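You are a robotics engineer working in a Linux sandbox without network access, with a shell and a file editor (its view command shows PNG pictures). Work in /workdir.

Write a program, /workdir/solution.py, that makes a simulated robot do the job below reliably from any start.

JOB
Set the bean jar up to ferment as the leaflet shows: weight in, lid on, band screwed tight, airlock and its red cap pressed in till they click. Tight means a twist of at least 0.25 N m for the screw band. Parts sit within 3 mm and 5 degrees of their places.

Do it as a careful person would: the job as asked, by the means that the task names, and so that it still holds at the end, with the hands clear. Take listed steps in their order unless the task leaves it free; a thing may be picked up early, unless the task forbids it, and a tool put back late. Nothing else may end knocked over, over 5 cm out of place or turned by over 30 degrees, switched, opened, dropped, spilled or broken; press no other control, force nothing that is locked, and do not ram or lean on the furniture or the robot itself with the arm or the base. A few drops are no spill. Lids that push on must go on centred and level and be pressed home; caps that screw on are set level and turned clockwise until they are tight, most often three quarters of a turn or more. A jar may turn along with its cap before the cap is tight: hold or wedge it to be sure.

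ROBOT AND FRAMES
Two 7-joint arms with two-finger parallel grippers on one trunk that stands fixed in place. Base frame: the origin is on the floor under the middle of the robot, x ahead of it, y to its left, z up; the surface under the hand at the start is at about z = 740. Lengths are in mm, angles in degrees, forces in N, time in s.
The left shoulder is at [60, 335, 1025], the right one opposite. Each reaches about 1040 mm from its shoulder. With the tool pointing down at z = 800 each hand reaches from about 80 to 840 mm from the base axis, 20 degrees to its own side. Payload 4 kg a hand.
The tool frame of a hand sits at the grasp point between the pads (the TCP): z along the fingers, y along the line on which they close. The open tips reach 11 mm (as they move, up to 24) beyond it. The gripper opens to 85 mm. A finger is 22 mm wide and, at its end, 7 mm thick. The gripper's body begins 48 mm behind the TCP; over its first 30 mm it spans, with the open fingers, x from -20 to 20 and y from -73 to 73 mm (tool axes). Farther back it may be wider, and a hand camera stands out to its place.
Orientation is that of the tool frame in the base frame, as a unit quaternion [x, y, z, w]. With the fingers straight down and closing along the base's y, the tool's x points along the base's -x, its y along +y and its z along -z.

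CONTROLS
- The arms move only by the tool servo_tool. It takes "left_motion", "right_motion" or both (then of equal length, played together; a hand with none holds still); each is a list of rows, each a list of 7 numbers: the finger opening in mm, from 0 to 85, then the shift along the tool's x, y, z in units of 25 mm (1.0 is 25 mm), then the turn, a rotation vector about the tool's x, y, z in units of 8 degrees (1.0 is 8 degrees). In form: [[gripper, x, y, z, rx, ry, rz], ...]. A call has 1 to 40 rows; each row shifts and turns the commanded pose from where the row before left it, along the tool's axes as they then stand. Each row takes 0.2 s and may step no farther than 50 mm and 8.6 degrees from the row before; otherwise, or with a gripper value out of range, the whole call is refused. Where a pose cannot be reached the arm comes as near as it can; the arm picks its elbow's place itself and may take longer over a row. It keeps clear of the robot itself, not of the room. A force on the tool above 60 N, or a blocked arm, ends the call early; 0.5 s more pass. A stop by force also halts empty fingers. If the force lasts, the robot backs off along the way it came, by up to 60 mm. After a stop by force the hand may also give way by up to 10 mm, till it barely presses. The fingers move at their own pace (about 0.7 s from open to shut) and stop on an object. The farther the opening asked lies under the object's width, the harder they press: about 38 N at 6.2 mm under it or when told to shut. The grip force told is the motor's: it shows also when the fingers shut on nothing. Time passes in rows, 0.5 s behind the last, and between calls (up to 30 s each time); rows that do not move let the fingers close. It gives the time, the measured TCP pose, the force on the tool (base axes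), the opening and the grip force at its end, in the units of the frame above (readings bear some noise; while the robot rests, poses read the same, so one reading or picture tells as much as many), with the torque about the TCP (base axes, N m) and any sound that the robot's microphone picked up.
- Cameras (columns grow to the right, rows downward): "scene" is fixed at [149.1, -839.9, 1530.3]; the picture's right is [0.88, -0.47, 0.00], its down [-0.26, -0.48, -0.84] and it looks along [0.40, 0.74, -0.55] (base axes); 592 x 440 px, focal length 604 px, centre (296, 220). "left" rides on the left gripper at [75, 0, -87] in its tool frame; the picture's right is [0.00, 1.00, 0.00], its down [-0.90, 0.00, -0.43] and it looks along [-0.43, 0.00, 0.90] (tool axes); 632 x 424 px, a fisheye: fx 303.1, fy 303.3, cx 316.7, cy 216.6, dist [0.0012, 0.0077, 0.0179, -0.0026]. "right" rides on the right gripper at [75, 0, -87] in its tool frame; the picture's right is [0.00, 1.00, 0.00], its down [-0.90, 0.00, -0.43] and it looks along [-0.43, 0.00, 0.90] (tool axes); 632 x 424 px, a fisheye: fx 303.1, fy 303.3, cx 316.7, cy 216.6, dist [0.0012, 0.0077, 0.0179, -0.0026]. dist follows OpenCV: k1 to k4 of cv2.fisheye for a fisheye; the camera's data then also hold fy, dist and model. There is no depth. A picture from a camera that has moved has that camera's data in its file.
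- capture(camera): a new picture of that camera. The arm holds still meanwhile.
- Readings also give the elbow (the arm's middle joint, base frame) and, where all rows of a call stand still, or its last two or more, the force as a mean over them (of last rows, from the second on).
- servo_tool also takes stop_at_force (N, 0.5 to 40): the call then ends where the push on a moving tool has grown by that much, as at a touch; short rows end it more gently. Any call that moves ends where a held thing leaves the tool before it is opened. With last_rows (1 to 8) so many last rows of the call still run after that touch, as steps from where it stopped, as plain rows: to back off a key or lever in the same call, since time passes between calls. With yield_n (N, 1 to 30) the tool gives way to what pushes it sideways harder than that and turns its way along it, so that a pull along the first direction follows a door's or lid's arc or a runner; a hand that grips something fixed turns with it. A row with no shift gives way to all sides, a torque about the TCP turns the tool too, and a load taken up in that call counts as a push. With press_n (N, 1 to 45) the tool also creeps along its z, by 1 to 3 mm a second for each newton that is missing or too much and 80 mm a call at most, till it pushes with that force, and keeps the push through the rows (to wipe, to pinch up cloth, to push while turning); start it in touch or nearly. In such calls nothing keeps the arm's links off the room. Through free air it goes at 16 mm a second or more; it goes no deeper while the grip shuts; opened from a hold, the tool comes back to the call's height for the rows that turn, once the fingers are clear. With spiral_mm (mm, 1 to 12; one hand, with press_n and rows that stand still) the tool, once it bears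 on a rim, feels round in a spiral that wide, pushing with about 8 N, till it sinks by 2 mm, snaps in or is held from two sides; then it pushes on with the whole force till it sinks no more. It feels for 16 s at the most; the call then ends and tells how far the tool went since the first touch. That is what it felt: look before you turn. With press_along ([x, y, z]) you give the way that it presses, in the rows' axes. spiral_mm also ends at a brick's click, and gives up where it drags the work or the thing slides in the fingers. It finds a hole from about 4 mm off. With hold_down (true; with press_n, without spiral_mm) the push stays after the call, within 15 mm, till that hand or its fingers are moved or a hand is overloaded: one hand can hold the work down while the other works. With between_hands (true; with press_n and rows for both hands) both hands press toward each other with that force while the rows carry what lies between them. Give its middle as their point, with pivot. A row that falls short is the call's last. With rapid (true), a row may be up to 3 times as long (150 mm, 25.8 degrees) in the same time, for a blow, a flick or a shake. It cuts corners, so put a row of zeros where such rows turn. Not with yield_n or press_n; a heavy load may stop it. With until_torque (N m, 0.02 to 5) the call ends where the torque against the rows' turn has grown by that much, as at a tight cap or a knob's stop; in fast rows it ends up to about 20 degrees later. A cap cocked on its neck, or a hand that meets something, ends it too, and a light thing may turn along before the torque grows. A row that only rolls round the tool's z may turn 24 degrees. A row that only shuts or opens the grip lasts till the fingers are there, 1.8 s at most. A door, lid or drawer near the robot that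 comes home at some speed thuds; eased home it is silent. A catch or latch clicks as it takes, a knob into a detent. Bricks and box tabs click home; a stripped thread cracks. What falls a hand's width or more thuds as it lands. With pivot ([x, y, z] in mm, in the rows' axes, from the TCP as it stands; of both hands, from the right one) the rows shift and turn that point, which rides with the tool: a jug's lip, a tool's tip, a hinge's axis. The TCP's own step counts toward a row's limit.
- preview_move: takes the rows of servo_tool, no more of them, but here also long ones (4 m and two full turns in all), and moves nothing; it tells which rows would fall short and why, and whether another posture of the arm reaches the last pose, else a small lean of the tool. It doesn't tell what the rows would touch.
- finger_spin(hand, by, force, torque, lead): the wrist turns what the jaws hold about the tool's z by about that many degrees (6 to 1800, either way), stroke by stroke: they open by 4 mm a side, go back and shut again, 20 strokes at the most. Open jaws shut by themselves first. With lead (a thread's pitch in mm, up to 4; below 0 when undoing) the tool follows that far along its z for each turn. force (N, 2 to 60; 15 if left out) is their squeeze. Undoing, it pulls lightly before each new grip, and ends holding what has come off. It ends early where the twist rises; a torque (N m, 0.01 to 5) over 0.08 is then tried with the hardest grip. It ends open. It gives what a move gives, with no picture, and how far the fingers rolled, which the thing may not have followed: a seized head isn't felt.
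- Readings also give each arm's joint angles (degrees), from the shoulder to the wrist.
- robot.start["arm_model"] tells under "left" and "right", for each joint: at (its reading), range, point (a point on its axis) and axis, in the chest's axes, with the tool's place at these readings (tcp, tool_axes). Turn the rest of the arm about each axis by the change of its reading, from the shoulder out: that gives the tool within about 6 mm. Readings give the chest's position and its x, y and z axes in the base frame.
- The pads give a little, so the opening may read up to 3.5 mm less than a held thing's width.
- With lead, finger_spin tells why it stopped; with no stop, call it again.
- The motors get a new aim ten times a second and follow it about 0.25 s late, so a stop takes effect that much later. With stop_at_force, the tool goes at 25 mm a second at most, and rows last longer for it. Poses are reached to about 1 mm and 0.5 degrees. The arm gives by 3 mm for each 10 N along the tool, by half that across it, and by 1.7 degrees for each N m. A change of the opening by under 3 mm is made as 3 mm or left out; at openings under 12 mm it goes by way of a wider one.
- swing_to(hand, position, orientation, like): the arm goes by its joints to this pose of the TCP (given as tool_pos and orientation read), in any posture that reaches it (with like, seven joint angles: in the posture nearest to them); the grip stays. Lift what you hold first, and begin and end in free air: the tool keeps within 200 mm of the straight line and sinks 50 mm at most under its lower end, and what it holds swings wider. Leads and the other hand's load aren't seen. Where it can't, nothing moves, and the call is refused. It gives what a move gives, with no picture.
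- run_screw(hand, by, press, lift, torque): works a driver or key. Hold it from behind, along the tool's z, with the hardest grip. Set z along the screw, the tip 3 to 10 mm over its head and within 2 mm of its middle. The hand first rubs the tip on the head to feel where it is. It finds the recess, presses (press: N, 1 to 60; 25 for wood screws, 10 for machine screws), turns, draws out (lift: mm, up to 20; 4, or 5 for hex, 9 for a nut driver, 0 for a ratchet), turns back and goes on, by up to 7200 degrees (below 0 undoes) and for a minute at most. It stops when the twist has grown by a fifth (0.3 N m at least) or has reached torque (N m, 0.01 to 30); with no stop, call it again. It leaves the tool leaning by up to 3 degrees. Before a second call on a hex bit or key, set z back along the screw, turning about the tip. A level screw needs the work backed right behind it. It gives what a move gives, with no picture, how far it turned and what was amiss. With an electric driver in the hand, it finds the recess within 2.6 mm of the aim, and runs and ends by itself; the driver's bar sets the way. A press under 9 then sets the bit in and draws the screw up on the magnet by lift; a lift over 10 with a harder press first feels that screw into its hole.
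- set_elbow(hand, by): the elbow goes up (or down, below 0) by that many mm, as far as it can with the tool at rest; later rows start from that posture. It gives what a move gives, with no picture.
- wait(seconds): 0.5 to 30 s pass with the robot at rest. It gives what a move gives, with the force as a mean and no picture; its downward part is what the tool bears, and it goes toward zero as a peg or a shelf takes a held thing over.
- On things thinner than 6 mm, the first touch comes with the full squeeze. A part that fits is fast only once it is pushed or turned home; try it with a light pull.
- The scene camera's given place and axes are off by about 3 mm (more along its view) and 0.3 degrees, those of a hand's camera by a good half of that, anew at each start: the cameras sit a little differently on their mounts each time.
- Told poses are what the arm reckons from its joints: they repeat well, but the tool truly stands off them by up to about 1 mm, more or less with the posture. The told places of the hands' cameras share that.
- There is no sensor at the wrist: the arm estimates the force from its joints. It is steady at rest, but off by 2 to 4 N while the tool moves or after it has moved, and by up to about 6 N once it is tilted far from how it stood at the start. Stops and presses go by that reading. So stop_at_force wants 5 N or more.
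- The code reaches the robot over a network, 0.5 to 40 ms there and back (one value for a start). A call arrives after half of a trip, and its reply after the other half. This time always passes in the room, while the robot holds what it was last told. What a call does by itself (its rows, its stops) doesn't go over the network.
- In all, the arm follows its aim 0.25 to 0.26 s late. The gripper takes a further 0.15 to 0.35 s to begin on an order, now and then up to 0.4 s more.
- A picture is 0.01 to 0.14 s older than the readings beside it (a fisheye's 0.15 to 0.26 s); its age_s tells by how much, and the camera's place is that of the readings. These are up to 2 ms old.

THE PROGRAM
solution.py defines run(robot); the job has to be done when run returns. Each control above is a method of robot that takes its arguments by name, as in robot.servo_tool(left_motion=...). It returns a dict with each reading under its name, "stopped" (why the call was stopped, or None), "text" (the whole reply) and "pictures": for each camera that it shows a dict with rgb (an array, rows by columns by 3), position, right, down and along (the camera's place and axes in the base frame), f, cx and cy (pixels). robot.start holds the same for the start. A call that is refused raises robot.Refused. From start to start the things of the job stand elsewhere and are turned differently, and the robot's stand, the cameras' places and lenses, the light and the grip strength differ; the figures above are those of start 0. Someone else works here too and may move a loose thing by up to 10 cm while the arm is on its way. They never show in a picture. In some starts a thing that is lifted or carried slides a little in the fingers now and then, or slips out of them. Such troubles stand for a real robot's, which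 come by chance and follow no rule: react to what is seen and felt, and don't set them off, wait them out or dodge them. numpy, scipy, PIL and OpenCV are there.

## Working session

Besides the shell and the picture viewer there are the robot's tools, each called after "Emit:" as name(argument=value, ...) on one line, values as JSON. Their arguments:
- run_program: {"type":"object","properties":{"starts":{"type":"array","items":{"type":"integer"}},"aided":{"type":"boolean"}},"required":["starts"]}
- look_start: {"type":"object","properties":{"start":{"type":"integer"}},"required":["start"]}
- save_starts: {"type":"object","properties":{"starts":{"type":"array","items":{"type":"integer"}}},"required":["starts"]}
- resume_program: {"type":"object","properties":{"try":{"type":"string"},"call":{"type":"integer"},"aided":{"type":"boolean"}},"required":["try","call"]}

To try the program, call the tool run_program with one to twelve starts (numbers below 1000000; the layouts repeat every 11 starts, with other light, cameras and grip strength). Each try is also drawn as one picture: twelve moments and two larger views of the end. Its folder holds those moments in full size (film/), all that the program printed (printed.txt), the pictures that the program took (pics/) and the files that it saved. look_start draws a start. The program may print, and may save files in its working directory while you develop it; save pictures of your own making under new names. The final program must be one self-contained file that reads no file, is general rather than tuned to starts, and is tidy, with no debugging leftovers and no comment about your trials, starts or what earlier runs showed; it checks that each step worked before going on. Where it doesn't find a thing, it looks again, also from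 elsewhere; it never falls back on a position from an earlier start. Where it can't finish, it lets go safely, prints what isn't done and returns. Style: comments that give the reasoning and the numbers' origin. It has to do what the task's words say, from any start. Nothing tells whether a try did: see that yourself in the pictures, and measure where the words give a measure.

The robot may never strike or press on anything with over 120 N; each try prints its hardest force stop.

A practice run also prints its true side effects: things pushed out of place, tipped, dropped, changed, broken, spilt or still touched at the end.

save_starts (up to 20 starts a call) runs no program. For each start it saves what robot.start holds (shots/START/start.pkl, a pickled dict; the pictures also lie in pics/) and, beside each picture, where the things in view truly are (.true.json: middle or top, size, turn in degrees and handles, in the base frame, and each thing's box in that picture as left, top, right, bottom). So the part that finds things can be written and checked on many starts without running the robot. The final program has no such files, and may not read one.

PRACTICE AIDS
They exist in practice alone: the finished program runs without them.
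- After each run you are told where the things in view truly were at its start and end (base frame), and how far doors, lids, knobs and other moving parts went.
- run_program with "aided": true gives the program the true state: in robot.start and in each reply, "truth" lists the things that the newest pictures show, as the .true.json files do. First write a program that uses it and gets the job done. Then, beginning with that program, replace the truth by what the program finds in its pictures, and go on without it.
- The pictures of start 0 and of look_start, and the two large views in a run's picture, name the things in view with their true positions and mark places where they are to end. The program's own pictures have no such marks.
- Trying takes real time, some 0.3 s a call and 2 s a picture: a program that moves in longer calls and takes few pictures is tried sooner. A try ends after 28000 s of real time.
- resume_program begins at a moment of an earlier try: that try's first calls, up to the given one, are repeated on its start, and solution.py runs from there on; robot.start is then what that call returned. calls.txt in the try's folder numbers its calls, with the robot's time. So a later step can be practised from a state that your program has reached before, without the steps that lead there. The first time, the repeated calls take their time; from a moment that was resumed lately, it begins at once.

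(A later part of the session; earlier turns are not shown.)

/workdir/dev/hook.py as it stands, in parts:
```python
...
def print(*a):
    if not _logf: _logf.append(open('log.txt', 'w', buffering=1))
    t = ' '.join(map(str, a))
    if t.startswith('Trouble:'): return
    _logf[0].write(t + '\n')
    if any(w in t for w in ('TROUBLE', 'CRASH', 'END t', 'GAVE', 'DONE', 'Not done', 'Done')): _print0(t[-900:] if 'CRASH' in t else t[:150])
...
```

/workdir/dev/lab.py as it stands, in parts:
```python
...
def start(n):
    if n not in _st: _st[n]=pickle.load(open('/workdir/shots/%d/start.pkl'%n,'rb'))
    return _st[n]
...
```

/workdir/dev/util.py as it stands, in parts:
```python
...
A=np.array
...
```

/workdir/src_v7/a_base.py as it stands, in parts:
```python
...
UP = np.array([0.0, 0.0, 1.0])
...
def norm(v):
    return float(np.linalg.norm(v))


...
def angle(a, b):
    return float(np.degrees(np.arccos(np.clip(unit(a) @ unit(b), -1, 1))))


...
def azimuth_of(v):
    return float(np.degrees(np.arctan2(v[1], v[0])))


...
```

View /workdir/view/d.png

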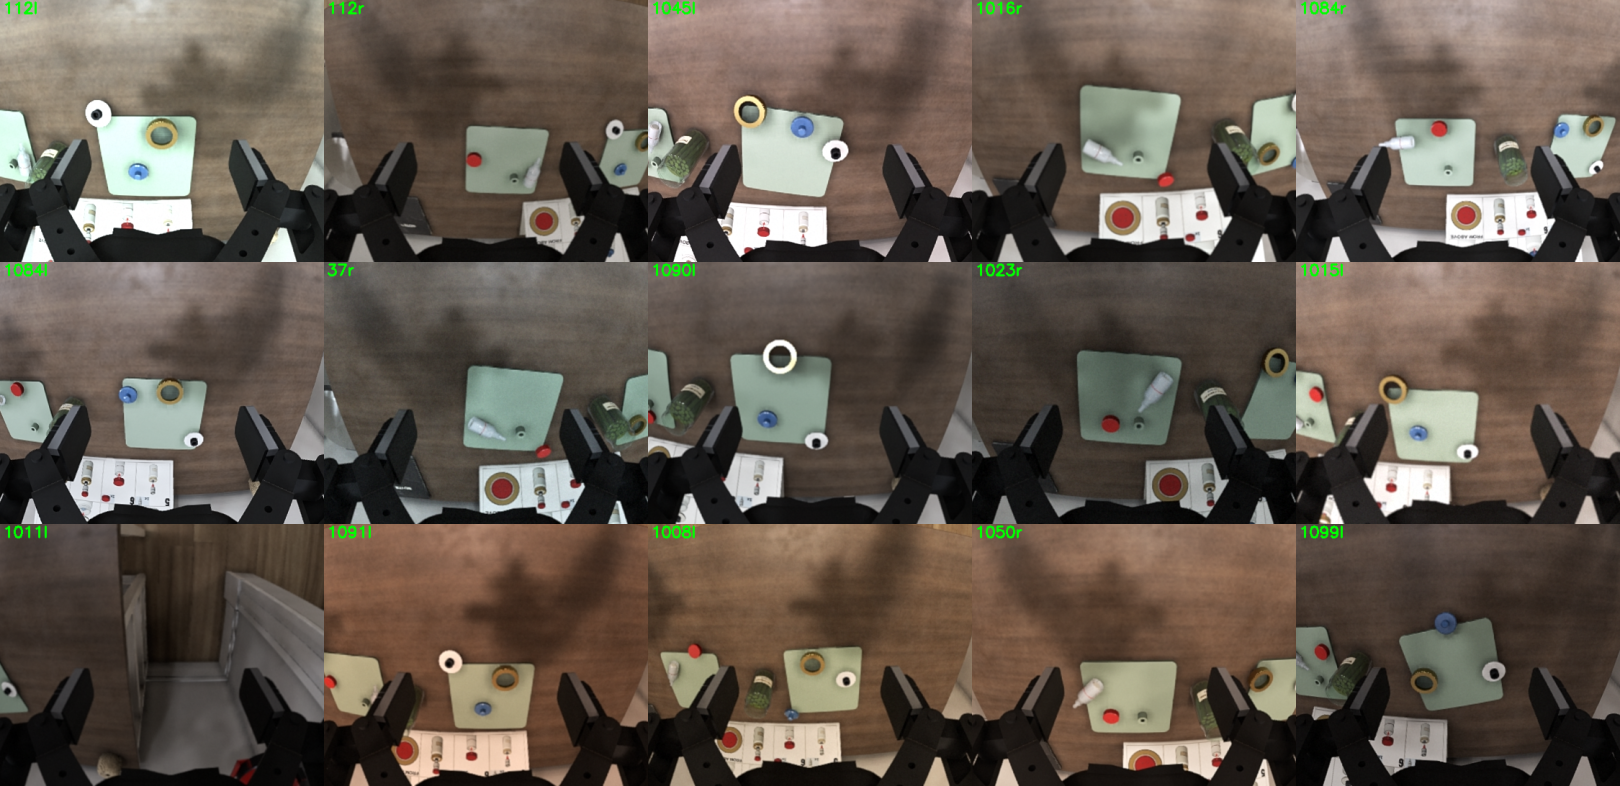

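```bash
cd /workdir/dev && cat > t25.py <<'E'
from lab import *
import os
rows=[]
for s in sorted(map(int,os.listdir('/workdir/shots'))):
    st=start(s)
    for c in ('left','right'):
        R=Rot.from_quat(st[c+'_orientation']).as_matrix()
        rows.append((s,c[0],A(st[c+'_tool_pos'],float),angle(R[:,2],-UP),azimuth_of(-R[:,0]),A(st[c+'_joint angles'],float),st[c+'_gripper_width'],A(st['chest position'])))
for c in 'lr':
    P=A([[*r[2],r[3],r[4],*r[7]] for r in rows if r[1]==c]); med=np.median(P,0); print(c,len(P)); print(np.percentile(P,[0,2,50,98,100],axis=0).round(1))
    for r in rows:
        if r[1]==c and (norm(r[2]-med[:3])>80 or r[3]>5 or abs(r[4])>15): print('  ',r[0],r[2],'lean %.0f az %.0f'%r[3:5],r[5].round())
E
python3 t25.py
```

```text
l 141
[[ 314.2   64.4 1027.6    0.    -0.3   -0.3   -0.4 1024.6]
 [ 339.6   78.1 1030.3    0.    -0.2   -0.2   -0.3 1024.6]
 [ 441.7  154.3 1084.3    0.     0.     0.     0.  1024.8]
 [ 524.4  603.9 1136.6    0.2    0.1    0.1    0.2 1025. ]
 [ 539.3  637.7 1137.4    0.3    0.2    0.3    0.2 1025. ]]
   7 [ 488.4  237.3 1035.1] lean 0 az -0 [-10.  22. -32.  85.  12.  76. 157.]
   11 [ 494.6  225.7 1038.2] lean 0 az -0 [-24.  32. -64.  83.  29.  83. 140.]
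   12 [ 515.   173.3 1027.8] lean 0 az -0 [ -1.  28. -33.  78.  15.  79. 148.]
   14 [ 504.3  199.7 1052.7] lean 0 az -0 [ -8.  26. -40.  78.  16.  82. 150.]
   15 [ 493.3  227.2 1065.3] lean 0 az -0 [-16.  25. -46.  79.  18.  84. 151.]
   20 [ 513.   259.8 1042.1] lean 0 az -0 [-27.  33. -63.  80.  29.  84. 146.]
   25 [ 340.   540.2 1137.4] lean 0 az 0 [ -20.    4.   19.   85.   -2.   90. -141.]
   31 [ 505.2  199.4 1034.5] lean 0 az -0 [-19.  34. -62.  80.  30.  84. 138.]
   37 [ 421.8  637.7 1044.4] lean 0 az 0 [ -28.   24.   20.   78.   -8.   80. -132.]
   112 [ 524.1  142.2 1029. ] lean 0 az -0 [  2.  31. -35.  73.  18.  81. 144.]
   1009 [ 338.   541.9 1057.8] lean 0 az -0 [ -21.    6.   18.   98.   -2.   76. -140.]
   1010 [ 314.2  568.4 1068.9] lean 0 az -0 [ -38.    5.    6.   97.   -1.   78. -136.]
   1011 [ 461.7  584.  1059.8] lean 0 az 0 [ -10.   25.   36.   76.  -14.   84. -135.]
   1014 [ 516.5  171.1 1031.5] lean 0 az -0 [ -8.  32. -48.  76.  23.  82. 142.]
   1016 [ 514.2  175.5 1037.5] lean 0 az -0 [ -6.  29. -41.  76.  19.  81. 146.]
   1021 [ 516.7  168.  1042.1] lean 0 az -0 [ -8.  32. -48.  74.  23.  84. 142.]
   1030 [ 475.6  263.2 1077.9] lean 0 az 0 [ -7.  17. -22.  82.   6.  82. 165.]
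   1031 [ 528.3  127.8 1027.6] lean 0 az -0 [  3.  33. -37.  71.  19.  82. 142.]
   1033 [ 455.    64.4 1092.2] lean 0 az -0 [ 24.  24. -16.  69.   6.  88. 141.]
   1034 [ 482.8  249.3 1053.2] lean 0 az -0 [-22.  24. -48.  84.  18.  81. 153.]
   1035 [ 437.4  616.9 1043.1] lean 0 az 0 [ -22.   24.   25.   78.  -10.   80. -134.]
   1043 [ 493.8  226.9 1030.6] lean 0 az -0 [-17.  26. -47.  84.  20.  78. 149.]
   1045 [ 490.5  234.2 1030.9] lean 0 az -0 [-18.  26. -47.  85.  19.  78. 150.]
   1050 [ 450.5  600.6 1076.8] lean 0 az -0 [ -12.   25.   37.   73.  -15.   87. -132.]
   1055 [ 455.    70.5 1038.5] lean 0 az 0 [ 23.  24. -15.  78.   6.  78. 141.]
   1056 [ 466.7  278.1 1059.4] lean 0 az -0 [-39.  31. -75.  86.  30.  86. 143.]
   1058 [ 525.7  139.9 1034.1] lean 0 az -0 [  2.  32. -36.  72.  18.  82. 144.]
   1060 [ 324.1  557.1 1051.7] lean 0 az -0 [ -33.    6.    9.   99.   -1.   75. -138.]
   1064 [ 512.4  181.  1037.1] lean 0 az -0 [-10.  31. -48.  77.  23.  82. 143.]
   1065 [ 511.3  183.8 1043.6] lean 0 az -0 [-10.  30. -48.  76.  22.  83. 144.]
   1071 [ 512.1  181.6 1033.8] lean 0 az -0 [ -7.  29. -41.  78.  19.  80. 146.]
   1075 [ 504.6  202.3 1032.2] lean 0 az -0 [-19.  34. -62.  80.  30.  83. 138.]
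   1078 [ 483.3  248.3 1066.2] lean 0 az -0 [-21.  23. -47.  82.  17.  83. 154.]
   1079 [ 436.8  617.4 1039.4] lean 0 az -0 [ -22.   24.   25.   79.  -10.   79. -134.]
   1082 [ 499.1  217.6 1031.6] lean 0 az 0 [-18.  29. -52.  82.  23.  80. 145.]
   1085 [ 474.9  264.6 1072.6] lean 0 az -0 [ -8.  17. -23.  83.   7.  81. 165.]
   1090 [ 513.5  179.  1041.5] lean 0 az -0 [ -6.  29. -41.  76.  19.  82. 146.]
   1094 [ 365.6   87.9 1137. ] lean 0 az -0 [ 38.  10.  -0.  78.   0.  91. 142.]
   1096 [ 471.9  270.5 1075.7] lean 0 az -0 [ -8.  16. -22.  84.   6.  82. 166.]
   1098 [ 518.9  162.4 1041.5] lean 0 az 0 [ -4.  31. -42.  74.  20.  83. 144.]
   1099 [ 539.3   65.6 1065.9] lean 0 az -0 [ 20.  35. -20.  56.  11.  91. 144.]
r 141
[[ 284.7 -595.1 1026.8    0.    -0.2   -0.3   -0.4 1024.6]
 [ 389.1 -333.4 1028.5    0.    -0.2   -0.2   -0.3 1024.6]
 [ 451.3 -239.  1080.7    0.1   -0.1    0.     0.  1024.8]
 [ 512.5 -144.8 1132.2    0.2    0.1    0.1    0.2 1025. ]
 [ 523.5 -125.  1134.8    0.3    0.2    0.3    0.2 1025. ]]
   0 [ 442.4 -125.  1099.3] lean 0 az -0 [  8.  19. -30.  76.  10.  87. 143.]
   5 [ 476.9 -328.2 1088.3] lean 0 az -0 [-45.  34. -80.  80.  33.  93. 148.]
   10 [ 438.6 -320.9 1045.2] lean 0 az -0 [-51.  38. -92.  94.  38.  88. 137.]
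   21 [ 431.1 -331.2 1133. ] lean 0 az -0 [121. -33.  80.  84.  33. 100. 144.]
   29 [ 435.  -149.2 1132.4] lean 0 az -0 [  2.  17. -34.  74.   9.  92. 146.]
   31 [ 507.1 -194.6 1026.8] lean 0 az -0 [-12.  30. -48.  80.  22.  80. 144.]
   33 [ 515.1 -173.4 1044.3] lean 0 az -0 [ -7.  30. -45.  75.  21.  83. 144.]
   112 [ 441.9 -316.5 1105.4] lean 0 az -0 [-49.  36. -94.  84.  36.  98. 140.]
   1002 [ 284.7 -595.1 1071.2] lean 0 az 0 [ -48.    5.    2.   96.   -0.   78. -130.]
   1006 [ 501.9 -375.5 1040.4] lean 0 az -0 [  36.   29.   68.   86.  -27.   83. -148.]
   1012 [ 504.4 -202.  1029. ] lean 0 az -0 [-13.  29. -46.  81.  21.  79. 146.]
   1017 [ 440.9 -318.4 1085.2] lean 0 az -0 [-51.  29. -83.  87.  29.  89. 148.]
   1019 [ 440.7 -131.9 1110.1] lean 0 az -0 [  5.  19. -33.  75.  10.  89. 143.]
   1023 [ 513.5 -178.1 1039. ] lean 0 az -0 [ -8.  30. -45.  76.  21.  82. 144.]
   1030 [ 512.3 -180.2 1035.3] lean 0 az -0 [ -9.  31. -47.  77.  22.  82. 143.]
   1032 [ 436.4 -145.6 1070.2] lean 0 az -0 [ -2.  19. -40.  83.  12.  82. 142.]
   1041 [ 432.  -156.1 1117.9] lean 0 az 0 [ -3.  17. -39.  77.  11.  90. 145.]
   1043 [ 425.3 -174.2 1124.7] lean 0 az -0 [ -4.  14. -36.  78.   8.  90. 149.]
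   1044 [ 433.  -329.2 1082.8] lean 0 az -0 [122. -39.  78.  92.  38.  96. 137.]
   1045 [ 432.5 -157.  1078.3] lean 0 az -0 [ -5.  18. -41.  84.  12.  83. 144.]
   1052 [ 426.4 -173.4 1119.8] lean 0 az -0 [-10.  16. -45.  79.  11.  90. 146.]
   1054 [ 434.5 -150.6 1070.9] lean 0 az -0 [ -5.  19. -43.  84.  13.  82. 142.]
   1059 [ 473.3 -328.6 1091.1] lean 0 az -0 [-46.  35. -85.  81.  35.  95. 146.]
   1070 [ 384.5 -252.5 1128.6] lean 0 az -0 [-52.  21. -90.  87.  21.  93. 142.]
   1074 [ 431.7 -155.9 1129.9] lean 0 az 0 [ -1.  16. -36.  75.  10.  92. 146.]
   1077 [ 422.7 -342.3 1080.8] lean 0 az -0 [118. -38.  77.  94.  37.  95. 139.]
   1078 [ 510.6 -184.3 1046.6] lean 0 az 0 [ -9.  29. -45.  76.  20.  83. 145.]
   1084 [ 423.3 -178.2 1124.6] lean 0 az 0 [ -9.  15. -43.  79.  10.  90. 147.]
   1085 [ 523.5 -144.9 1033.5] lean 0 az -0 [  2.  31. -36.  73.  18.  82. 144.]
   1086 [ 451.6 -302.8 1029.2] lean 0 az -0 [-46.  34. -81.  94.  33.  82. 142.]
   1087 [ 430.6 -161.6 1064.5] lean 0 az -0 [ -8.  19. -45.  86.  13.  80. 142.]
   1094 [ 450.6 -303.9 1033.3] lean 0 az -0 [-46.  34. -82.  93.  34.  83. 141.]
   1096 [ 436.3 -144.6 1126.6] lean 0 az -0 [  1.  18. -37.  74.  11.  92. 144.]
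   1098 [ 435.3 -147.6 1083.9] lean 0 az -0 [ -3.  19. -41.  82.  12.  84. 142.]
```

View /workdir/shots/1011/pics/000_scene.png

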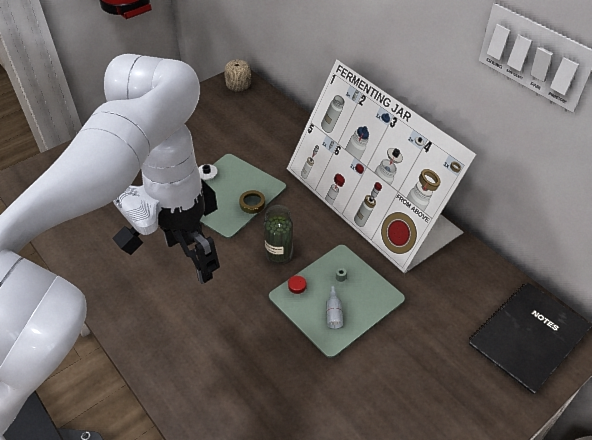

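```bash
cd /workdir && md5sum solution.py final_v7.py && wc -l src/*.py && cat mk.sh && cat src/b_see.py
```

```text
32ca7cd816c5e640d012ae057e345535  solution.py
32ca7cd816c5e640d012ae057e345535  final_v7.py
  233 src/a_base.py
  393 src/b_see.py
  282 src/c_arm.py
  790 src/d_job.py
 1698 total
#!/bin/bash
cd /workdir; cat src/a_base.py src/b_see.py src/c_arm.py src/d_job.py "$@" > solution.py; python3 -c "import solution"; rm -rf __pycache__


# ---------------------------------------------------------------- pictures

class View:
    """A hand camera's picture. hands holds (position, rotation, opening) of each
    hand at that moment, the camera's own first. mount is the camera's place in the
    tool frame and cast its colour cast, each None until it has been measured."""

    def __init__(self, picture, hands, mount, cast):
        self.picture, self.hands = picture, hands
        self.axes = np.array([picture[key] for key in ("right", "down", "along")], float)
        self.eye = np.array(picture["position"], float) if mount is None else hands[0][0] + hands[0][1] @ mount
        self.rgb = cv2.GaussianBlur(picture["rgb"].astype(np.float32), (0, 0), 0.6)
        self.cast = self.table_colour() if cast is None else cast
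        self.colours = self.classify()

    def project(self, points):
        x, y, z = np.moveaxis((points - self.eye) @ self.axes.T, -1, 0)
        r = np.hypot(x, y) + 1e-9
        t = np.minimum(np.arctan2(r, z), 1.4)
        p = self.picture
        scale = t * np.polyval([*p["dist"][::-1], 1], t * t) / r
        return np.stack([p["cx"] + p["f"] * scale * x, p["cy"] + p["fy"] * scale * y], -1)

    def read(self, image, points):
        """The image's values at a two-dimensional array of points."""
        return cv2.remap(image, self.project(points).astype(np.float32), None, cv2.INTER_LINEAR)

    def sees(self, points, margin=1.5):
        """Which points lie in the picture and not behind a hand."""
        pixels = self.project(points)
        rows, columns = self.rgb.shape[:2]
        # The lens leaves the corners black from 63 degrees off its axis on.
        seen = ((pixels > 4) & (pixels < [columns - 5, rows - 5])).all(-1)
        seen &= unit(points - self.eye) @ self.axes[2] > 0.5
        for i, (position, rotation, opening) in enumerate(self.hands):
            eye = (self.eye - position) @ rotation
            slope = 1 / ((points[seen] - self.eye) @ rotation + 1e-9)
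            free = np.ones(len(slope), bool)
            for low, high in hand_boxes(opening)[:None if i else -1]:
                a, b = (low - margin - eye) * slope, (high + margin - eye) * slope
                enter, leave = np.minimum(a, b).max(1), np.maximum(a, b).min(1)
                free &= (enter > np.minimum(leave, 1)) | (leave < 0)
            seen[seen] = free
        return seen

    def table_colour(self):
        """The logarithm of the table's median colour, which gives the camera's cast."""
        x, y = np.mgrid[300:800:15, -400:400:15]
        points = np.stack([x, y, np.full(x.shape, TABLE)], -1)
        return np.log(np.median(self.read(self.rgb, points)[self.sees(points)], 0) + 4)

    def classify(self):
        """How much each pixel looks like each material, from 0 to 1. The bounds lie
        between the materials' measured colours, all taken relative to the table:
        (red, blue) is (-0.25, 0) for a board, (-0.18, 0.15) for white and grey,
        (0, -0.35) for the band, (-0.3, -0.3) for the beans' cut ends, and the glass
        takes about 0.1 off the red of whatever lies behind it."""
        log = np.log(self.rgb + 4) - self.cast.astype(np.float32)
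        red, blue, light = log[..., 0] - log[..., 1], log[..., 2] - log[..., 1], log.mean(-1)
        # Where the band mirrors a lamp it is as white as the picture gets.
        glare = ramp(self.rgb[..., 0] / np.percentile(self.rgb[..., 0], 99.95), 0.8, 0.92) * ramp(light, 0.3, 0.5)
        colours = {
            "dark": ramp(light, -0.6, -1.0),
            "blue": ramp(blue - red, 0.5, 0.75),
            "red": ramp(red, 0.3, 0.55),
            "bean": ramp(red, -0.15, -0.25) * ramp(blue, -0.1, -0.22),
            "glass": ramp(red, 0.03, -0.17),
            "board": ramp(red, -0.14, -0.2) * ramp(np.abs(blue), 0.11, 0.07) * ramp(light, -0.1, 0.1),
            "pale": (ramp(blue, 0.05, 0.11) * ramp(red, -0.06, -0.12) * ramp(blue - red, 0.6, 0.45)
                     * ramp(light, -0.4, 0.1)),
            "gold": np.maximum(ramp(blue, -0.12, -0.25) * ramp(red, -0.25, -0.15), glare) * ramp(red, 0.5, 0.3),
        }
        return {name: image.astype(np.float32) for name, image in colours.items()}


# ---------------------------------------------------------------- fitting a shape

STEP = 0.5                                  # pixels between samples across an edge
OFFSETS = np.arange(-48, 49) * STEP


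def edge_strength(view, points, across):
    """Along a line across each edge point: how strong an edge lies at each offset
    (0 to 1), the gradient itself, the lines, and the size of a pixel there."""
    pixel = np.linalg.norm(points - view.eye, axis=1) / view.picture["f"]
    lines = points[:, None] + (across * pixel[:, None])[:, None] * OFFSETS[:, None]
    rgb = view.read(view.rgb, lines)
    gradient = np.linalg.norm(gaussian_filter1d(rgb, 1.4, axis=1, order=1), axis=2) / STEP
    relative = gradient / (rgb.mean(2) + 25)
    return relative / (relative + 0.06), gradient, lines, pixel


def peak_offsets(score, gradient, width):
    """For each line the best edge within width pixels: its offset and score."""
    peak = np.zeros(score.shape, bool)
    peak[:, 1:-1] = (gradient[:, 1:-1] > gradient[:, :-2]) & (gradient[:, 1:-1] >= gradient[:, 2:])
    score = score * peak * (np.abs(OFFSETS) <= width)
    best = np.clip((score * np.exp(-(OFFSETS / width) ** 2)).argmax(1), 1, len(OFFSETS) - 2)
    rows = np.arange(len(best))
    a, b, c = (gradient[rows, best + k] for k in (-1, 0, 1))
    vertex = np.clip(0.5 * (a - c) / np.minimum(a - 2 * b + c, -1e-6), -1, 1)
    return OFFSETS[best] + STEP * vertex, score[rows, best]


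Evidence = namedtuple("Evidence", "score step gradient motion contrast view pixel")


def evidence(shape, pose, views):
    """What the views show across the edges that the shape would have at this pose.
    motion tells by how many pixels each edge moves for a shift (3 numbers, mm)
    and a tilt (2 numbers, radians, toward the x and y of the shape's frame)."""
    frame = frame_of(pose.axis)
    found = []
    for number, view in enumerate(views):
        points, across, dark, contrast = shape.edges((view.eye - pose.centre) @ frame)
        arms, across = points @ frame.T, across @ frame.T
        seen = view.sees(pose.centre + arms)
        if seen.sum() < 10:
            continue
        arms, across, dark, contrast = arms[seen], across[seen], dark[seen], contrast[seen]
        score, gradient, lines, pixel = edge_strength(view, pose.centre + arms, across)
        # A true edge has the part's colour just inside it and, where it is
        # an outline, not just outside.
        own = np.where(dark[:, None], view.read(view.colours["dark"], lines),
                       view.read(view.colours[shape.colour], lines))
        near, wide = uniform_filter1d(own, 5, axis=1), uniform_filter1d(own, 12, axis=1)
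        score = score * (0.2 + 0.8 * np.roll(near, 5, 1))
        score *= np.where(contrast[:, None], 1 - 0.8 * np.roll(near, -5, 1), 0.4)
        step = (np.roll(wide, 6, 1) - np.roll(wide, -6, 1)) * contrast[:, None]
        step[:, :6] = step[:, -6:] = 0
        twist = np.cross(arms, across)
        motion = np.column_stack([across, twist @ frame[:, 1], -twist @ frame[:, 0]]) / pixel[:, None]
        found.append((score, step, gradient, motion, contrast, np.full(len(score), number),
                      view.project(pose.centre + arms)))
    return Evidence(*(np.concatenate(column) for column in zip(*found))) if found else None


def moved(pose, change):
    return Pose(pose.centre + change[:3], unit(pose.axis + frame_of(pose.axis)[:, :2] @ change[3:]))


Fit = namedtuple("Fit", "centre axis support merit", defaults=[-np.inf])
support_of, merit_of = attrgetter("support"), attrgetter("merit")


def fit(shape, guess, views, shift, tilt, axes=np.eye(3)):
    """The pose near guess at which the shape's edges match the views. shift (mm) and
    tilt (degrees) are how far off the guess may be along each of the axes (columns).
    support is the share of the outline that is found, in the worst of the views. merit
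    ranks fits from different guesses; it counts inner edges too, which tell which way is up."""
    spread = (axes * np.square(shift)) @ axes.T
    sway = (axes * np.square(np.radians(tilt))) @ axes.T
    random = np.random.default_rng(0)
    pose, covariance = Pose(guess.centre, guess.axis), None

    def belief(pose):
        """The guess as covariance and mean of a change to this pose."""
        sideways = frame_of(pose.axis)[:, :2]
        matrix = np.zeros((5, 5))
        matrix[:3, :3], matrix[3:, 3:] = spread, sideways.T @ sway @ sideways
        return matrix, np.r_[guess.centre - pose.centre, guess.axis @ sideways]

    # Coarse to fine: try many poses against blurred edges and close in on the best,
    # since the nearest edge is often a shadow's or the background's.
    for blur in (3, 2.5, 2, 1.5, 1, 0.7):
        seen = evidence(shape, pose, views)
        if seen is None:
            return Fit(*pose, 0.0)
        prior, mean = belief(pose)
        if covariance is None:
            covariance = prior
        table = gaussian_filter1d(seen.score, blur / STEP, axis=1) * np.sqrt(blur) + 0.5 * seen.step
        table[:, [0, -1]] = 0
        changes = random.multivariate_normal(np.zeros(5), covariance, 1500)
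        cells = np.clip(np.rint((changes @ seen.motion.T - OFFSETS[0]) / STEP), 0, len(OFFSETS) - 1)
        total = table[np.arange(len(table)), cells.astype(int)].sum(1) / max(seen.contrast.sum(), 20)
        total -= 0.004 * np.sum((changes - mean) @ np.linalg.inv(prior) * (changes - mean), 1)
        best = changes[np.argsort(total)[-30:]]
        before = frame_of(pose.axis)[:, :2]
        pose = moved(pose, best.mean(0))
        carry = np.eye(5)
        carry[3:, 3:] = frame_of(pose.axis)[:, :2].T @ before
        covariance = carry @ (1.5 * np.cov(best.T) + 0.1 * covariance) @ carry.T
    # Then least squares on the edges' exact places. Neighbouring points err alike,
    # so eight of them count as one measurement of half a pixel.
    for width in (3, 2.5, 2, 2):
        seen = evidence(shape, pose, views)
        if seen is None:
            return Fit(*pose, 0.0)
        offset, score = peak_offsets(seen.score, seen.gradient, width)
        prior, mean = belief(pose)
        stiffness, change = np.linalg.inv(prior), np.zeros(5)
        for _ in range(4):
            weight = score / (1 + ((offset - seen.motion @ change) / 0.7) ** 2) / (8 * 0.5 ** 2)
            weighted = seen.motion.T * weight
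            change = np.linalg.solve(weighted @ seen.motion + stiffness, weighted @ offset + stiffness @ mean)
        pose = moved(pose, change)
    # An edge is found if it lies within 1.2 pixels or 0.6 mm, which the outlines are good to.
    near = np.maximum(1.2, 0.6 * np.linalg.norm(seen.motion[:, :3], axis=1))
    match = (np.abs(offset - seen.motion @ change) < near) & (score > 0.15)
    shares = [match[seen.contrast & (seen.view == k)].sum() / max(20, np.sum(seen.contrast & (seen.view == k)))
              for k in range(len(views))]
    # Edges within 2.5 pixels of each other are one in the picture. An inner edge may well not
    # show, so missing it costs less. A fit that has turned far from its guess is suspect.
    found = np.column_stack([seen.pixel, 1000 * seen.view])[match]
    merit = (np.sum(1 / np.sum(cdist(found, found) < 2.5, 1)) - np.sum(np.where(seen.contrast, 1, 0.45)[~match])
             - 0.03 * angle(pose.axis, guess.axis) ** 2)
    return Fit(*pose, float(min(shares)), merit)


# Straight edges of a finger pad that its own camera sees, each from one end to the
# other as (x, distance out from the pad's face, distance back from the tip), and
# the direction from its dark to its bright side: the rubber's tip and far side,
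# then both long sides and the rear end of the grey strip behind the rubber.
PAD_EDGES = [((-6, 0, 0.3), (6, 0, 0.3), (0, 0, 1)),
             ((-10.65, 0, 6), (-10.65, 0, 28), (-1, 0, 0)),
             ((11, 1.65, 6), (11, 1.65, 32), (0, 1, 0)),
             ((11, 6.8, 13), (11, 6.8, 32), (0, -1, 0)),
             ((11, 2.8, 37.5), (11, 5.3, 37.5), (0, 0, 1))]


def measure_mount(view):
    """The camera's true place in the tool frame, told from where the open fingers
    show; None if they are not made out. The told place may be 4 mm off."""
    position, rotation, opening = view.hands[0]
    lines = [(np.linspace(a, b, int(norm(vec(*a) - b) / 1.5) + 3), vec(*a) - b, bright)
             for a, b, bright in PAD_EDGES]
    points, across = [], []
    for side in (1, -1):
        for line, along, bright in lines:
            at = position + ((line * [1, 1, -1] + [0, opening / 2, tip_reach(opening)]) * [1, side, 1]) @ rotation.T
            normal = unit(np.cross(rotation @ (along * [1, side, -1]), view.eye - at))
            points.append(at)
            across.append(normal * np.sign(normal @ rotation @ (vec(*bright) * [1, side, 1]))[:, None])
    points, across = np.vstack(points), np.vstack(across)
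    shift = np.zeros(3)
    for first in (True, False, False):
        score, gradient, samples, pixel = edge_strength(view, points + shift, across)
        score *= np.gradient(view.read(view.rgb, samples).sum(2), axis=1) > 0
        motion = across / pixel[:, None]
        if first:
            changes = np.mgrid[-7:7.1:0.5, -7:7.1:0.5, -7:7.1:0.5].reshape(3, -1).T
            cells = np.clip(np.rint((changes @ motion.T - OFFSETS[0]) / STEP), 0, len(OFFSETS) - 1)
            shift = changes[score[np.arange(len(score)), cells.astype(np.int16)].sum(1).argmax()]
            continue
        offset, score = peak_offsets(score, gradient, 2.5)
        weighted = motion.T * score / (1 + (offset / 0.7) ** 2)
        shift = shift + np.linalg.solve(weighted @ motion + 0.1 * np.eye(3), weighted @ offset)
    made_out = np.mean((np.abs(offset) < 1) & (score > 0.2)) > 0.6
    return (view.eye - shift - position) @ rotation if made_out else None


# ---------------------------------------------------------------- finding things

CELL = 2.5                                  # mm a cell in a plan of the table
PAD = 24                                    # cells from a pattern's middle to its edge
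WHOLE_TABLE = (vec(210, -700), vec(1000, 700))
KERNEL_X, KERNEL_Y = np.mgrid[-PAD:PAD + 1, -PAD:PAD + 1] * CELL


def ring(inner, outer):
    r = np.hypot(KERNEL_X, KERNEL_Y)
    return (r >= inner) & (r <= outer)


def lying_airlock(azimuth):
    """The pattern of an airlock whose cup points to this azimuth."""
    x, y, _ = heading(azimuth)
    along, aside = KERNEL_X * x + KERNEL_Y * y, np.abs(KERNEL_Y * x - KERNEL_X * y)
    outside = aside - np.interp(along, [-47, -30, -16, -8, 47], [4, 6, 8, 16, 16])
    body = (np.abs(along) < 43) & (outside < -2)
    border = (np.abs(along) < 58) & (outside < 14) & ((np.abs(along) > 51) | (outside > 4))
    return [("pale", 16, body & (along > -8), 0.75), ("pale", 16, body & (along <= -8), 0.35),
            ("pale", 16, border, -1.2), ("dark", 16, body, -1)]


def convex(mask):
    """The mask with each of its patches filled out to its convex hull."""
    filled = np.zeros(mask.shape, np.uint8)
    for contour in cv2.findContours(mask.astype(np.uint8), cv2.RETR_EXTERNAL, cv2.CHAIN_APPROX_SIMPLE)[0]:
        cv2.fillConvexPoly(filled, cv2.convexHull(contour), 1)
    return filled > 0


def tumbled_patterns(shape):
    """Patterns for the unusual ways in which a part can lie: its colour within its outline,
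    but not from 12 mm outside it on, which is as far as a slanting view smears it."""
    for tilt in shape.rests[1:]:
        for azimuth in range(0, 360, 30) if tilt < 180 else [0]:
            points = shape.cloud(shape.resting(UP, 0, tilt, azimuth))
            body = np.zeros(KERNEL_X.shape, np.uint8)
            body[tuple(np.rint(points[:, :2].T / CELL).astype(int) + PAD)] = 1
            body = cv2.morphologyEx(body, cv2.MORPH_CLOSE, np.ones((2, 2)))
            outside, height = distance_transform_edt(~convex(body)) * CELL, round(points[:, 2].mean())
            yield tilt, azimuth, [(shape.colour, height, distance_transform_edt(body) > 1.5, 1),
                                  (shape.colour, height, (outside > 12) & (outside < 20), -1)]


# How each thing looks from above at a tilt and azimuth of its axis: terms of
# (colour, height over the boards, area, weight) that add up to about 1 on a match.
PATTERNS = {
    WEIGHT: [(0, 0, [("blue", 8, ring(0, 18), 1), ("blue", 8, ring(32, 42), -1)])],
    LID: [(0, 0, [("pale", 9, ring(15, 23), 0.85), ("dark", 14, ring(0, 10), 0.35), ("pale", 9, ring(33, 43), -1)])],
    BAND: [(0, 0, [("gold", 14, ring(22, 29), 1.1), ("gold", 14, ring(10, 16), -0.6), ("gold", 14, ring(40, 48), -1)])],
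    CAP: [(0, 0, [("red", 10, ring(0, 15), 1), ("red", 10, ring(27, 37), -1), ("gold", 10, ring(27, 37), -1)])],
    AIRLOCK: [(90, azimuth, lying_airlock(azimuth)) for azimuth in range(0, 360, 12)],
    JAR: [(0, 0, [("bean", 93, ring(0, 25), 1.2), ("bean", 93, ring(32, 42), -1.2)])],
    PEG: [(0, 0, [("dark", 20, ring(0, 4), 0.8), ("board", 20, ring(7, 10), 0.2), ("board", 0, ring(25, 35), 0.2),
                  ("pale", 0, ring(7, 25), -0.5), ("dark", 20, ring(8, 13), -0.8)])],
}


def around(place, reach):
    return place[:2] - reach, place[:2] + reach


class Plan:
    """What some views show of an area of the table, laid out as seen from above.
    jar is where the jar stands, if it is in the way rather than looked for."""

    def __init__(self, views, area=WHOLE_TABLE, jar=None):
        self.views, self.jar, self.layers = views, jar, {}
        low, high = area[0] - PAD * CELL, area[1] + PAD * CELL
        x, y = np.mgrid[low[0]:high[0]:CELL, low[1]:high[1]:CELL]
        self.ground = np.stack([x, y, np.full(x.shape, BOARD)], -1)
        self.paper = {}
        for view in views:
            # The leaflet shows every part again. It is where half of a 90 mm square
            # is white; the lid, the largest white part, fills a quarter of one.
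            white, seen = (cv2.blur(layer, (36, 36)) for layer in self.lay_out(view, "pale", 0))
            self.paper[view] = white > 0.45 * seen + 0.05

    def lay_out(self, view, colour, height):
        """A colour's share at each cell of a level plane, and whether the cell is seen."""
        grid = self.ground + height * UP
        coarse = grid[::2, ::2]
        seen = view.sees(coarse, 4)
        if self.jar is not None:
            for z in np.arange(TABLE + 20, min(TABLE + 240, view.eye[2]), 20):
                passing = view.eye + (coarse - view.eye) * (view.eye[2] - z) / (view.eye[2] - BOARD - height)
                seen &= np.linalg.norm((passing - self.jar)[..., :2], axis=-1) > (34 if z < TABLE + 150 else 21)
        seen = seen.repeat(2, 0).repeat(2, 1)[:len(grid), :grid.shape[1]].astype(np.float32)
        return view.read(view.colours[colour], grid) * seen, seen

    def layer(self, view, colour, height):
        if (view, colour, height) not in self.layers:
            self.layers[view, colour, height] = self.lay_out(view, colour, height)
        return self.layers[view, colour, height]

    def matches(self, shape, raised=0, any_way=False):
        """For each way that the thing may lie, raised by so much over the boards: roughly
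        where it would be and how well it matches there, over all views. Best first."""
        allowed = np.zeros(self.ground.shape[:2], bool)
        allowed[PAD:-PAD, PAD:-PAD] = True
        off_paper = {view: 1 - cv2.dilate(paper.astype(np.float32), np.ones((7, 7)))
                     for view, paper in self.paper.items()}
        found = []
        for tilt, azimuth, terms in [*PATTERNS[shape], *(tumbled_patterns(shape) if any_way else [])]:
            total, count = 0, 0.15
            for view in self.views:
                score, trust = 0, None
                for colour, height, mask, weight in terms:
                    kernel = (mask / mask.sum()).astype(np.float32)
                    layers = self.layer(view, colour, height + raised)
                    share, seen = (cv2.filter2D(layer, -1, kernel) for layer in layers)
                    score = score + weight * share / (seen + 0.02)
                    if trust is None:
                        trust = ramp(seen, 0.4, 0.9) * off_paper[view]
                total, count = total + score * trust, count + trust
            score = 1.15 * total / count * allowed
            cell = np.unravel_index(score.argmax(), score.shape)
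            pose = shape.resting(self.ground[cell], TABLE if shape is JAR else BOARD + raised, tilt, azimuth)
            found.append(Fit(*pose, float(score[cell])))
        return sorted(found, key=support_of, reverse=True)

    def find(self, shape, raised=0, any_way=False):
        return self.matches(shape, raised, any_way)[0]

    def boards(self):
        """Points on the boards. They are convex, which fills in what parts and shadows hide."""
        share, seen = np.sum([self.layer(view, "board", 0) for view in self.views], 0)
        mask = cv2.morphologyEx((share > 0.5 * seen + 0.1).astype(np.uint8), cv2.MORPH_OPEN, np.ones((5, 5)))
        return self.ground[::2, ::2][convex(mask)[::2, ::2]]

    def leaflet(self):
        """Points on the leaflet, which leans back from its foot by 0.73 mm a mm up to 265 mm."""
        paper = convex(np.any(list(self.paper.values()), 0))
        columns = [(paper[:, j].argmax(), j) for j in range(0, paper.shape[1], 4) if paper[:, j].any()]
        foot = np.array([self.ground[cell] - [8, 0, 8] for cell in columns]).reshape(-1, 3)
        # White nearer than the boards' middle is the robot's own arm.
        return np.vstack([foot[foot[:, 0] > 700] + [0.73 * rise, 0, rise] for rise in range(0, 270, 10)])
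```

```bash
cd /workdir && cat dev/t22.py dev/t23.py dev/lab.py dev/t24.py
```

```text
from lab import *
import json,os
def pview(run,name,cast=None):
    d=json.load(open('/workdir/runs/%s/pics/%s.json'%(run,name))); d['rgb']=cv2.imread('/workdir/runs/%s/pics/%s.png'%(run,name))[...,::-1].copy()
    C=A([[0,1,0],[-0.9,0,-0.43],[-0.43,0,0.9]]); C=Rot.from_matrix(C.T).as_matrix().T
    R=A([d['right'],d['down'],d['along']]).T@C
    hands=[(A(d['position'])-R@CAMERA,R,85),(vec(0,-900,2000),np.eye(3),85)]
    return View(d,hands,None,cast)
if __name__=='__main__':
    v0=pview('053_start112','000_left'); print('cast',np.exp(v0.cast))
    for n in ('000_left','004_left','108_left','112_left'):
        v=pview('053_start112',n,v0.cast)
        P=vec(627,19,754)+A([[17*heading(a) for a in range(0,360,60)]])
        rgb=v.read(v.rgb,P)[0].mean(0); log=np.log(rgb+4)-v.cast
        print(n,'lid rgb',rgb,'red %.2f blue %.2f'%(log[0]-log[1],log[2]-log[1]),'pale',v.read(v.colours['pale'],P).mean(),'find',Plan([v]).find(LID))
    # all saved starts: the table's colour and what clipped white would read as
    rows=[]
    for s in sorted(map(int,os.listdir('/workdir/shots'))):
        for cam in ('left','right'):
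            v=sview(s,cam); log=np.log(259)-v.cast; rows.append((s,cam[0],np.exp(v.cast[1]),log[0]-log[1],log[2]-log[1],(v.picture['rgb'].min(2)>250).mean()))
    R=A([r[2:] for r in rows]); print('table green, white red, white blue, clipped share: percentiles'); print(np.percentile(R,[0,2,10,50,90,98,100],axis=0))
    print([(r[0],r[1],int(r[2]),round(float(r[3]),2),round(float(r[4]),2)) for r in sorted(rows,key=lambda r:-r[2])[:14]])
# the table's colour in every start seen so far
from lab import *
import os
from multiprocessing import Pool
def one(s):
    out=[]
    for cam in ('left','right'):
        v=sview(s,cam); out.append((s,cam[0],v.cast,(v.picture['rgb'].max(2)>250).mean()))
    return out
if __name__=='__main__':
    rows={}
    with Pool(8) as p:
        for o in p.map(one,sorted(map(int,os.listdir('/workdir/shots')))):
            for s,c,cast,cl in o: rows[s,c]=cast
    for d in glob.glob('/workdir/runs/0*_start*'):
        s=int(d.split('start')[-1])
        for n in (0,1):
            if (s,'lr'[n]) not in rows and os.path.exists(d+'/v%03d.pkl'%n):
                try: q=pickle.load(open(d+'/v%03d.pkl'%n,'rb'))
                except Exception: continue
                if q.get('cast') is not None and len(q['cast'])==3: rows[s,q['side'][0]]=q['cast']
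    K=list(rows); R=A([[np.exp(c[1]),c[0]-c[1],c[2]-c[1]] for c in rows.values()]); print(len(K))
    print(np.percentile(R,[0,1,5,50,95,99,100],axis=0).T)
    for j,nm in enumerate(('green','r-g','b-g')):
        o=np.argsort(R[:,j])
        print(nm,'low ',' '.join('%d%s:%.2f'%(*K[i],R[i,j]) for i in o[:7])); print(nm,'high',' '.join('%d%s:%.2f'%(*K[i],R[i,j]) for i in o[::-1][:9]))
import sys; sys.path.insert(0,'/workdir/dev')
from util import *
for f in sorted(glob.glob('/workdir/src/[a-c]_*.py')): exec(compile(open(f).read(),f,'exec'))
np.set_printoptions(precision=2,suppress=True,linewidth=200)
def hands_of(r,cam): return [(A(r[h+'_tool_pos'],float),Rot.from_quat(r[h+'_orientation']).as_matrix(),r[h+'_gripper_width']) for h in (cam,'left' if cam=='right' else 'right')]
_st={}
def start(n):
    if n not in _st: _st[n]=pickle.load(open('/workdir/shots/%d/start.pkl'%n,'rb'))
    return _st[n]
def sview(n,cam,err=None): s=start(n); return View(s['pictures'][cam],hands_of(s,cam),err,None)
def oview(pat,n=9,err=None):
    f=sorted(glob.glob('/workdir/runs/'+pat+'*'))[0]; d=pickle.load(open(f,'rb')); cam=f.split('/')[-1].split('_')[1]
    v=View(d['pic'],hands_of(d['read'],cam),err,sview(n,cam).cast); v.truth={t['name']:t for t in d['truth'] or []}; return v
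def draw(v,items,size=None,z=3,label=''):
    im=np.ascontiguousarray(v.picture['rgb'][...,::-1]); sh,po=items[0]
    c=v.project(po.centre); size=size or 75
    x0,y0=int(c[0]-size),int(c[1]-size)
    im=cv2.warpAffine(im,np.float32([[z,0,-z*x0],[0,z,-z*y0]]),(int(2*size*z),int(2*size*z)),flags=cv2.INTER_CUBIC)
    for sh,po in items:
        F=frame_of(po.axis); p,ac,dk,ct=sh.edges((v.eye-po.centre)@F); P=po.centre+p@F.T; ok=v.sees(P)
        for q,k in zip((v.project(P[ok])-[x0,y0])*z,ct[ok]): cv2.circle(im,(int(round(q[0])),int(round(q[1]))),1,(0,255,255) if k else (255,0,255),-1)
    cv2.putText(im,label,(4,14),0,.45,(0,255,0),1)
    return im
def rdir(r):
    r=str(r); a,_,b=r.partition('.')
    return sorted(glob.glob('/workdir/runs/%03d_'%int(a)+('start'+b if b else '*')))[0]
def rview(r,n):
    d=pickle.load(open(rdir(r)+'/v%03d.pkl'%n,'rb')); d['pic']['rgb']=cv2.imdecode(d['pic']['rgb'],1)
    v=View(d['pic'],d['hands'],d['mount'],d['cast']); v.truth=d['truth']; v.who=d['who']; v.load=d['load']; v.side=d['side']; v.n=n; return v
def rfits(r): return pickle.load(open(rdir(r)+'/fits.pkl','rb'))
def fviews(r,f):
    V=[rview(r,n) for n in f['views']]
    for v,e in zip(V,f['eyes']): v.eye=e
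    return V
from lab import *
ims=[]
for k in sys.argv[1:]:
    v=sview(int(k[:-1]),'left' if k[-1]=='l' else 'right'); im=np.ascontiguousarray(v.picture['rgb'][60:424,90:540,::-1]); cv2.putText(im,k,(4,18),0,.7,(0,255,0),2); ims.append(cv2.resize(im,None,fx=.72,fy=.72,interpolation=cv2.INTER_AREA))
cv2.imwrite('/workdir/view/d.png',np.vstack([np.hstack(ims[i:i+5]) for i in range(0,len(ims),5)]))
```

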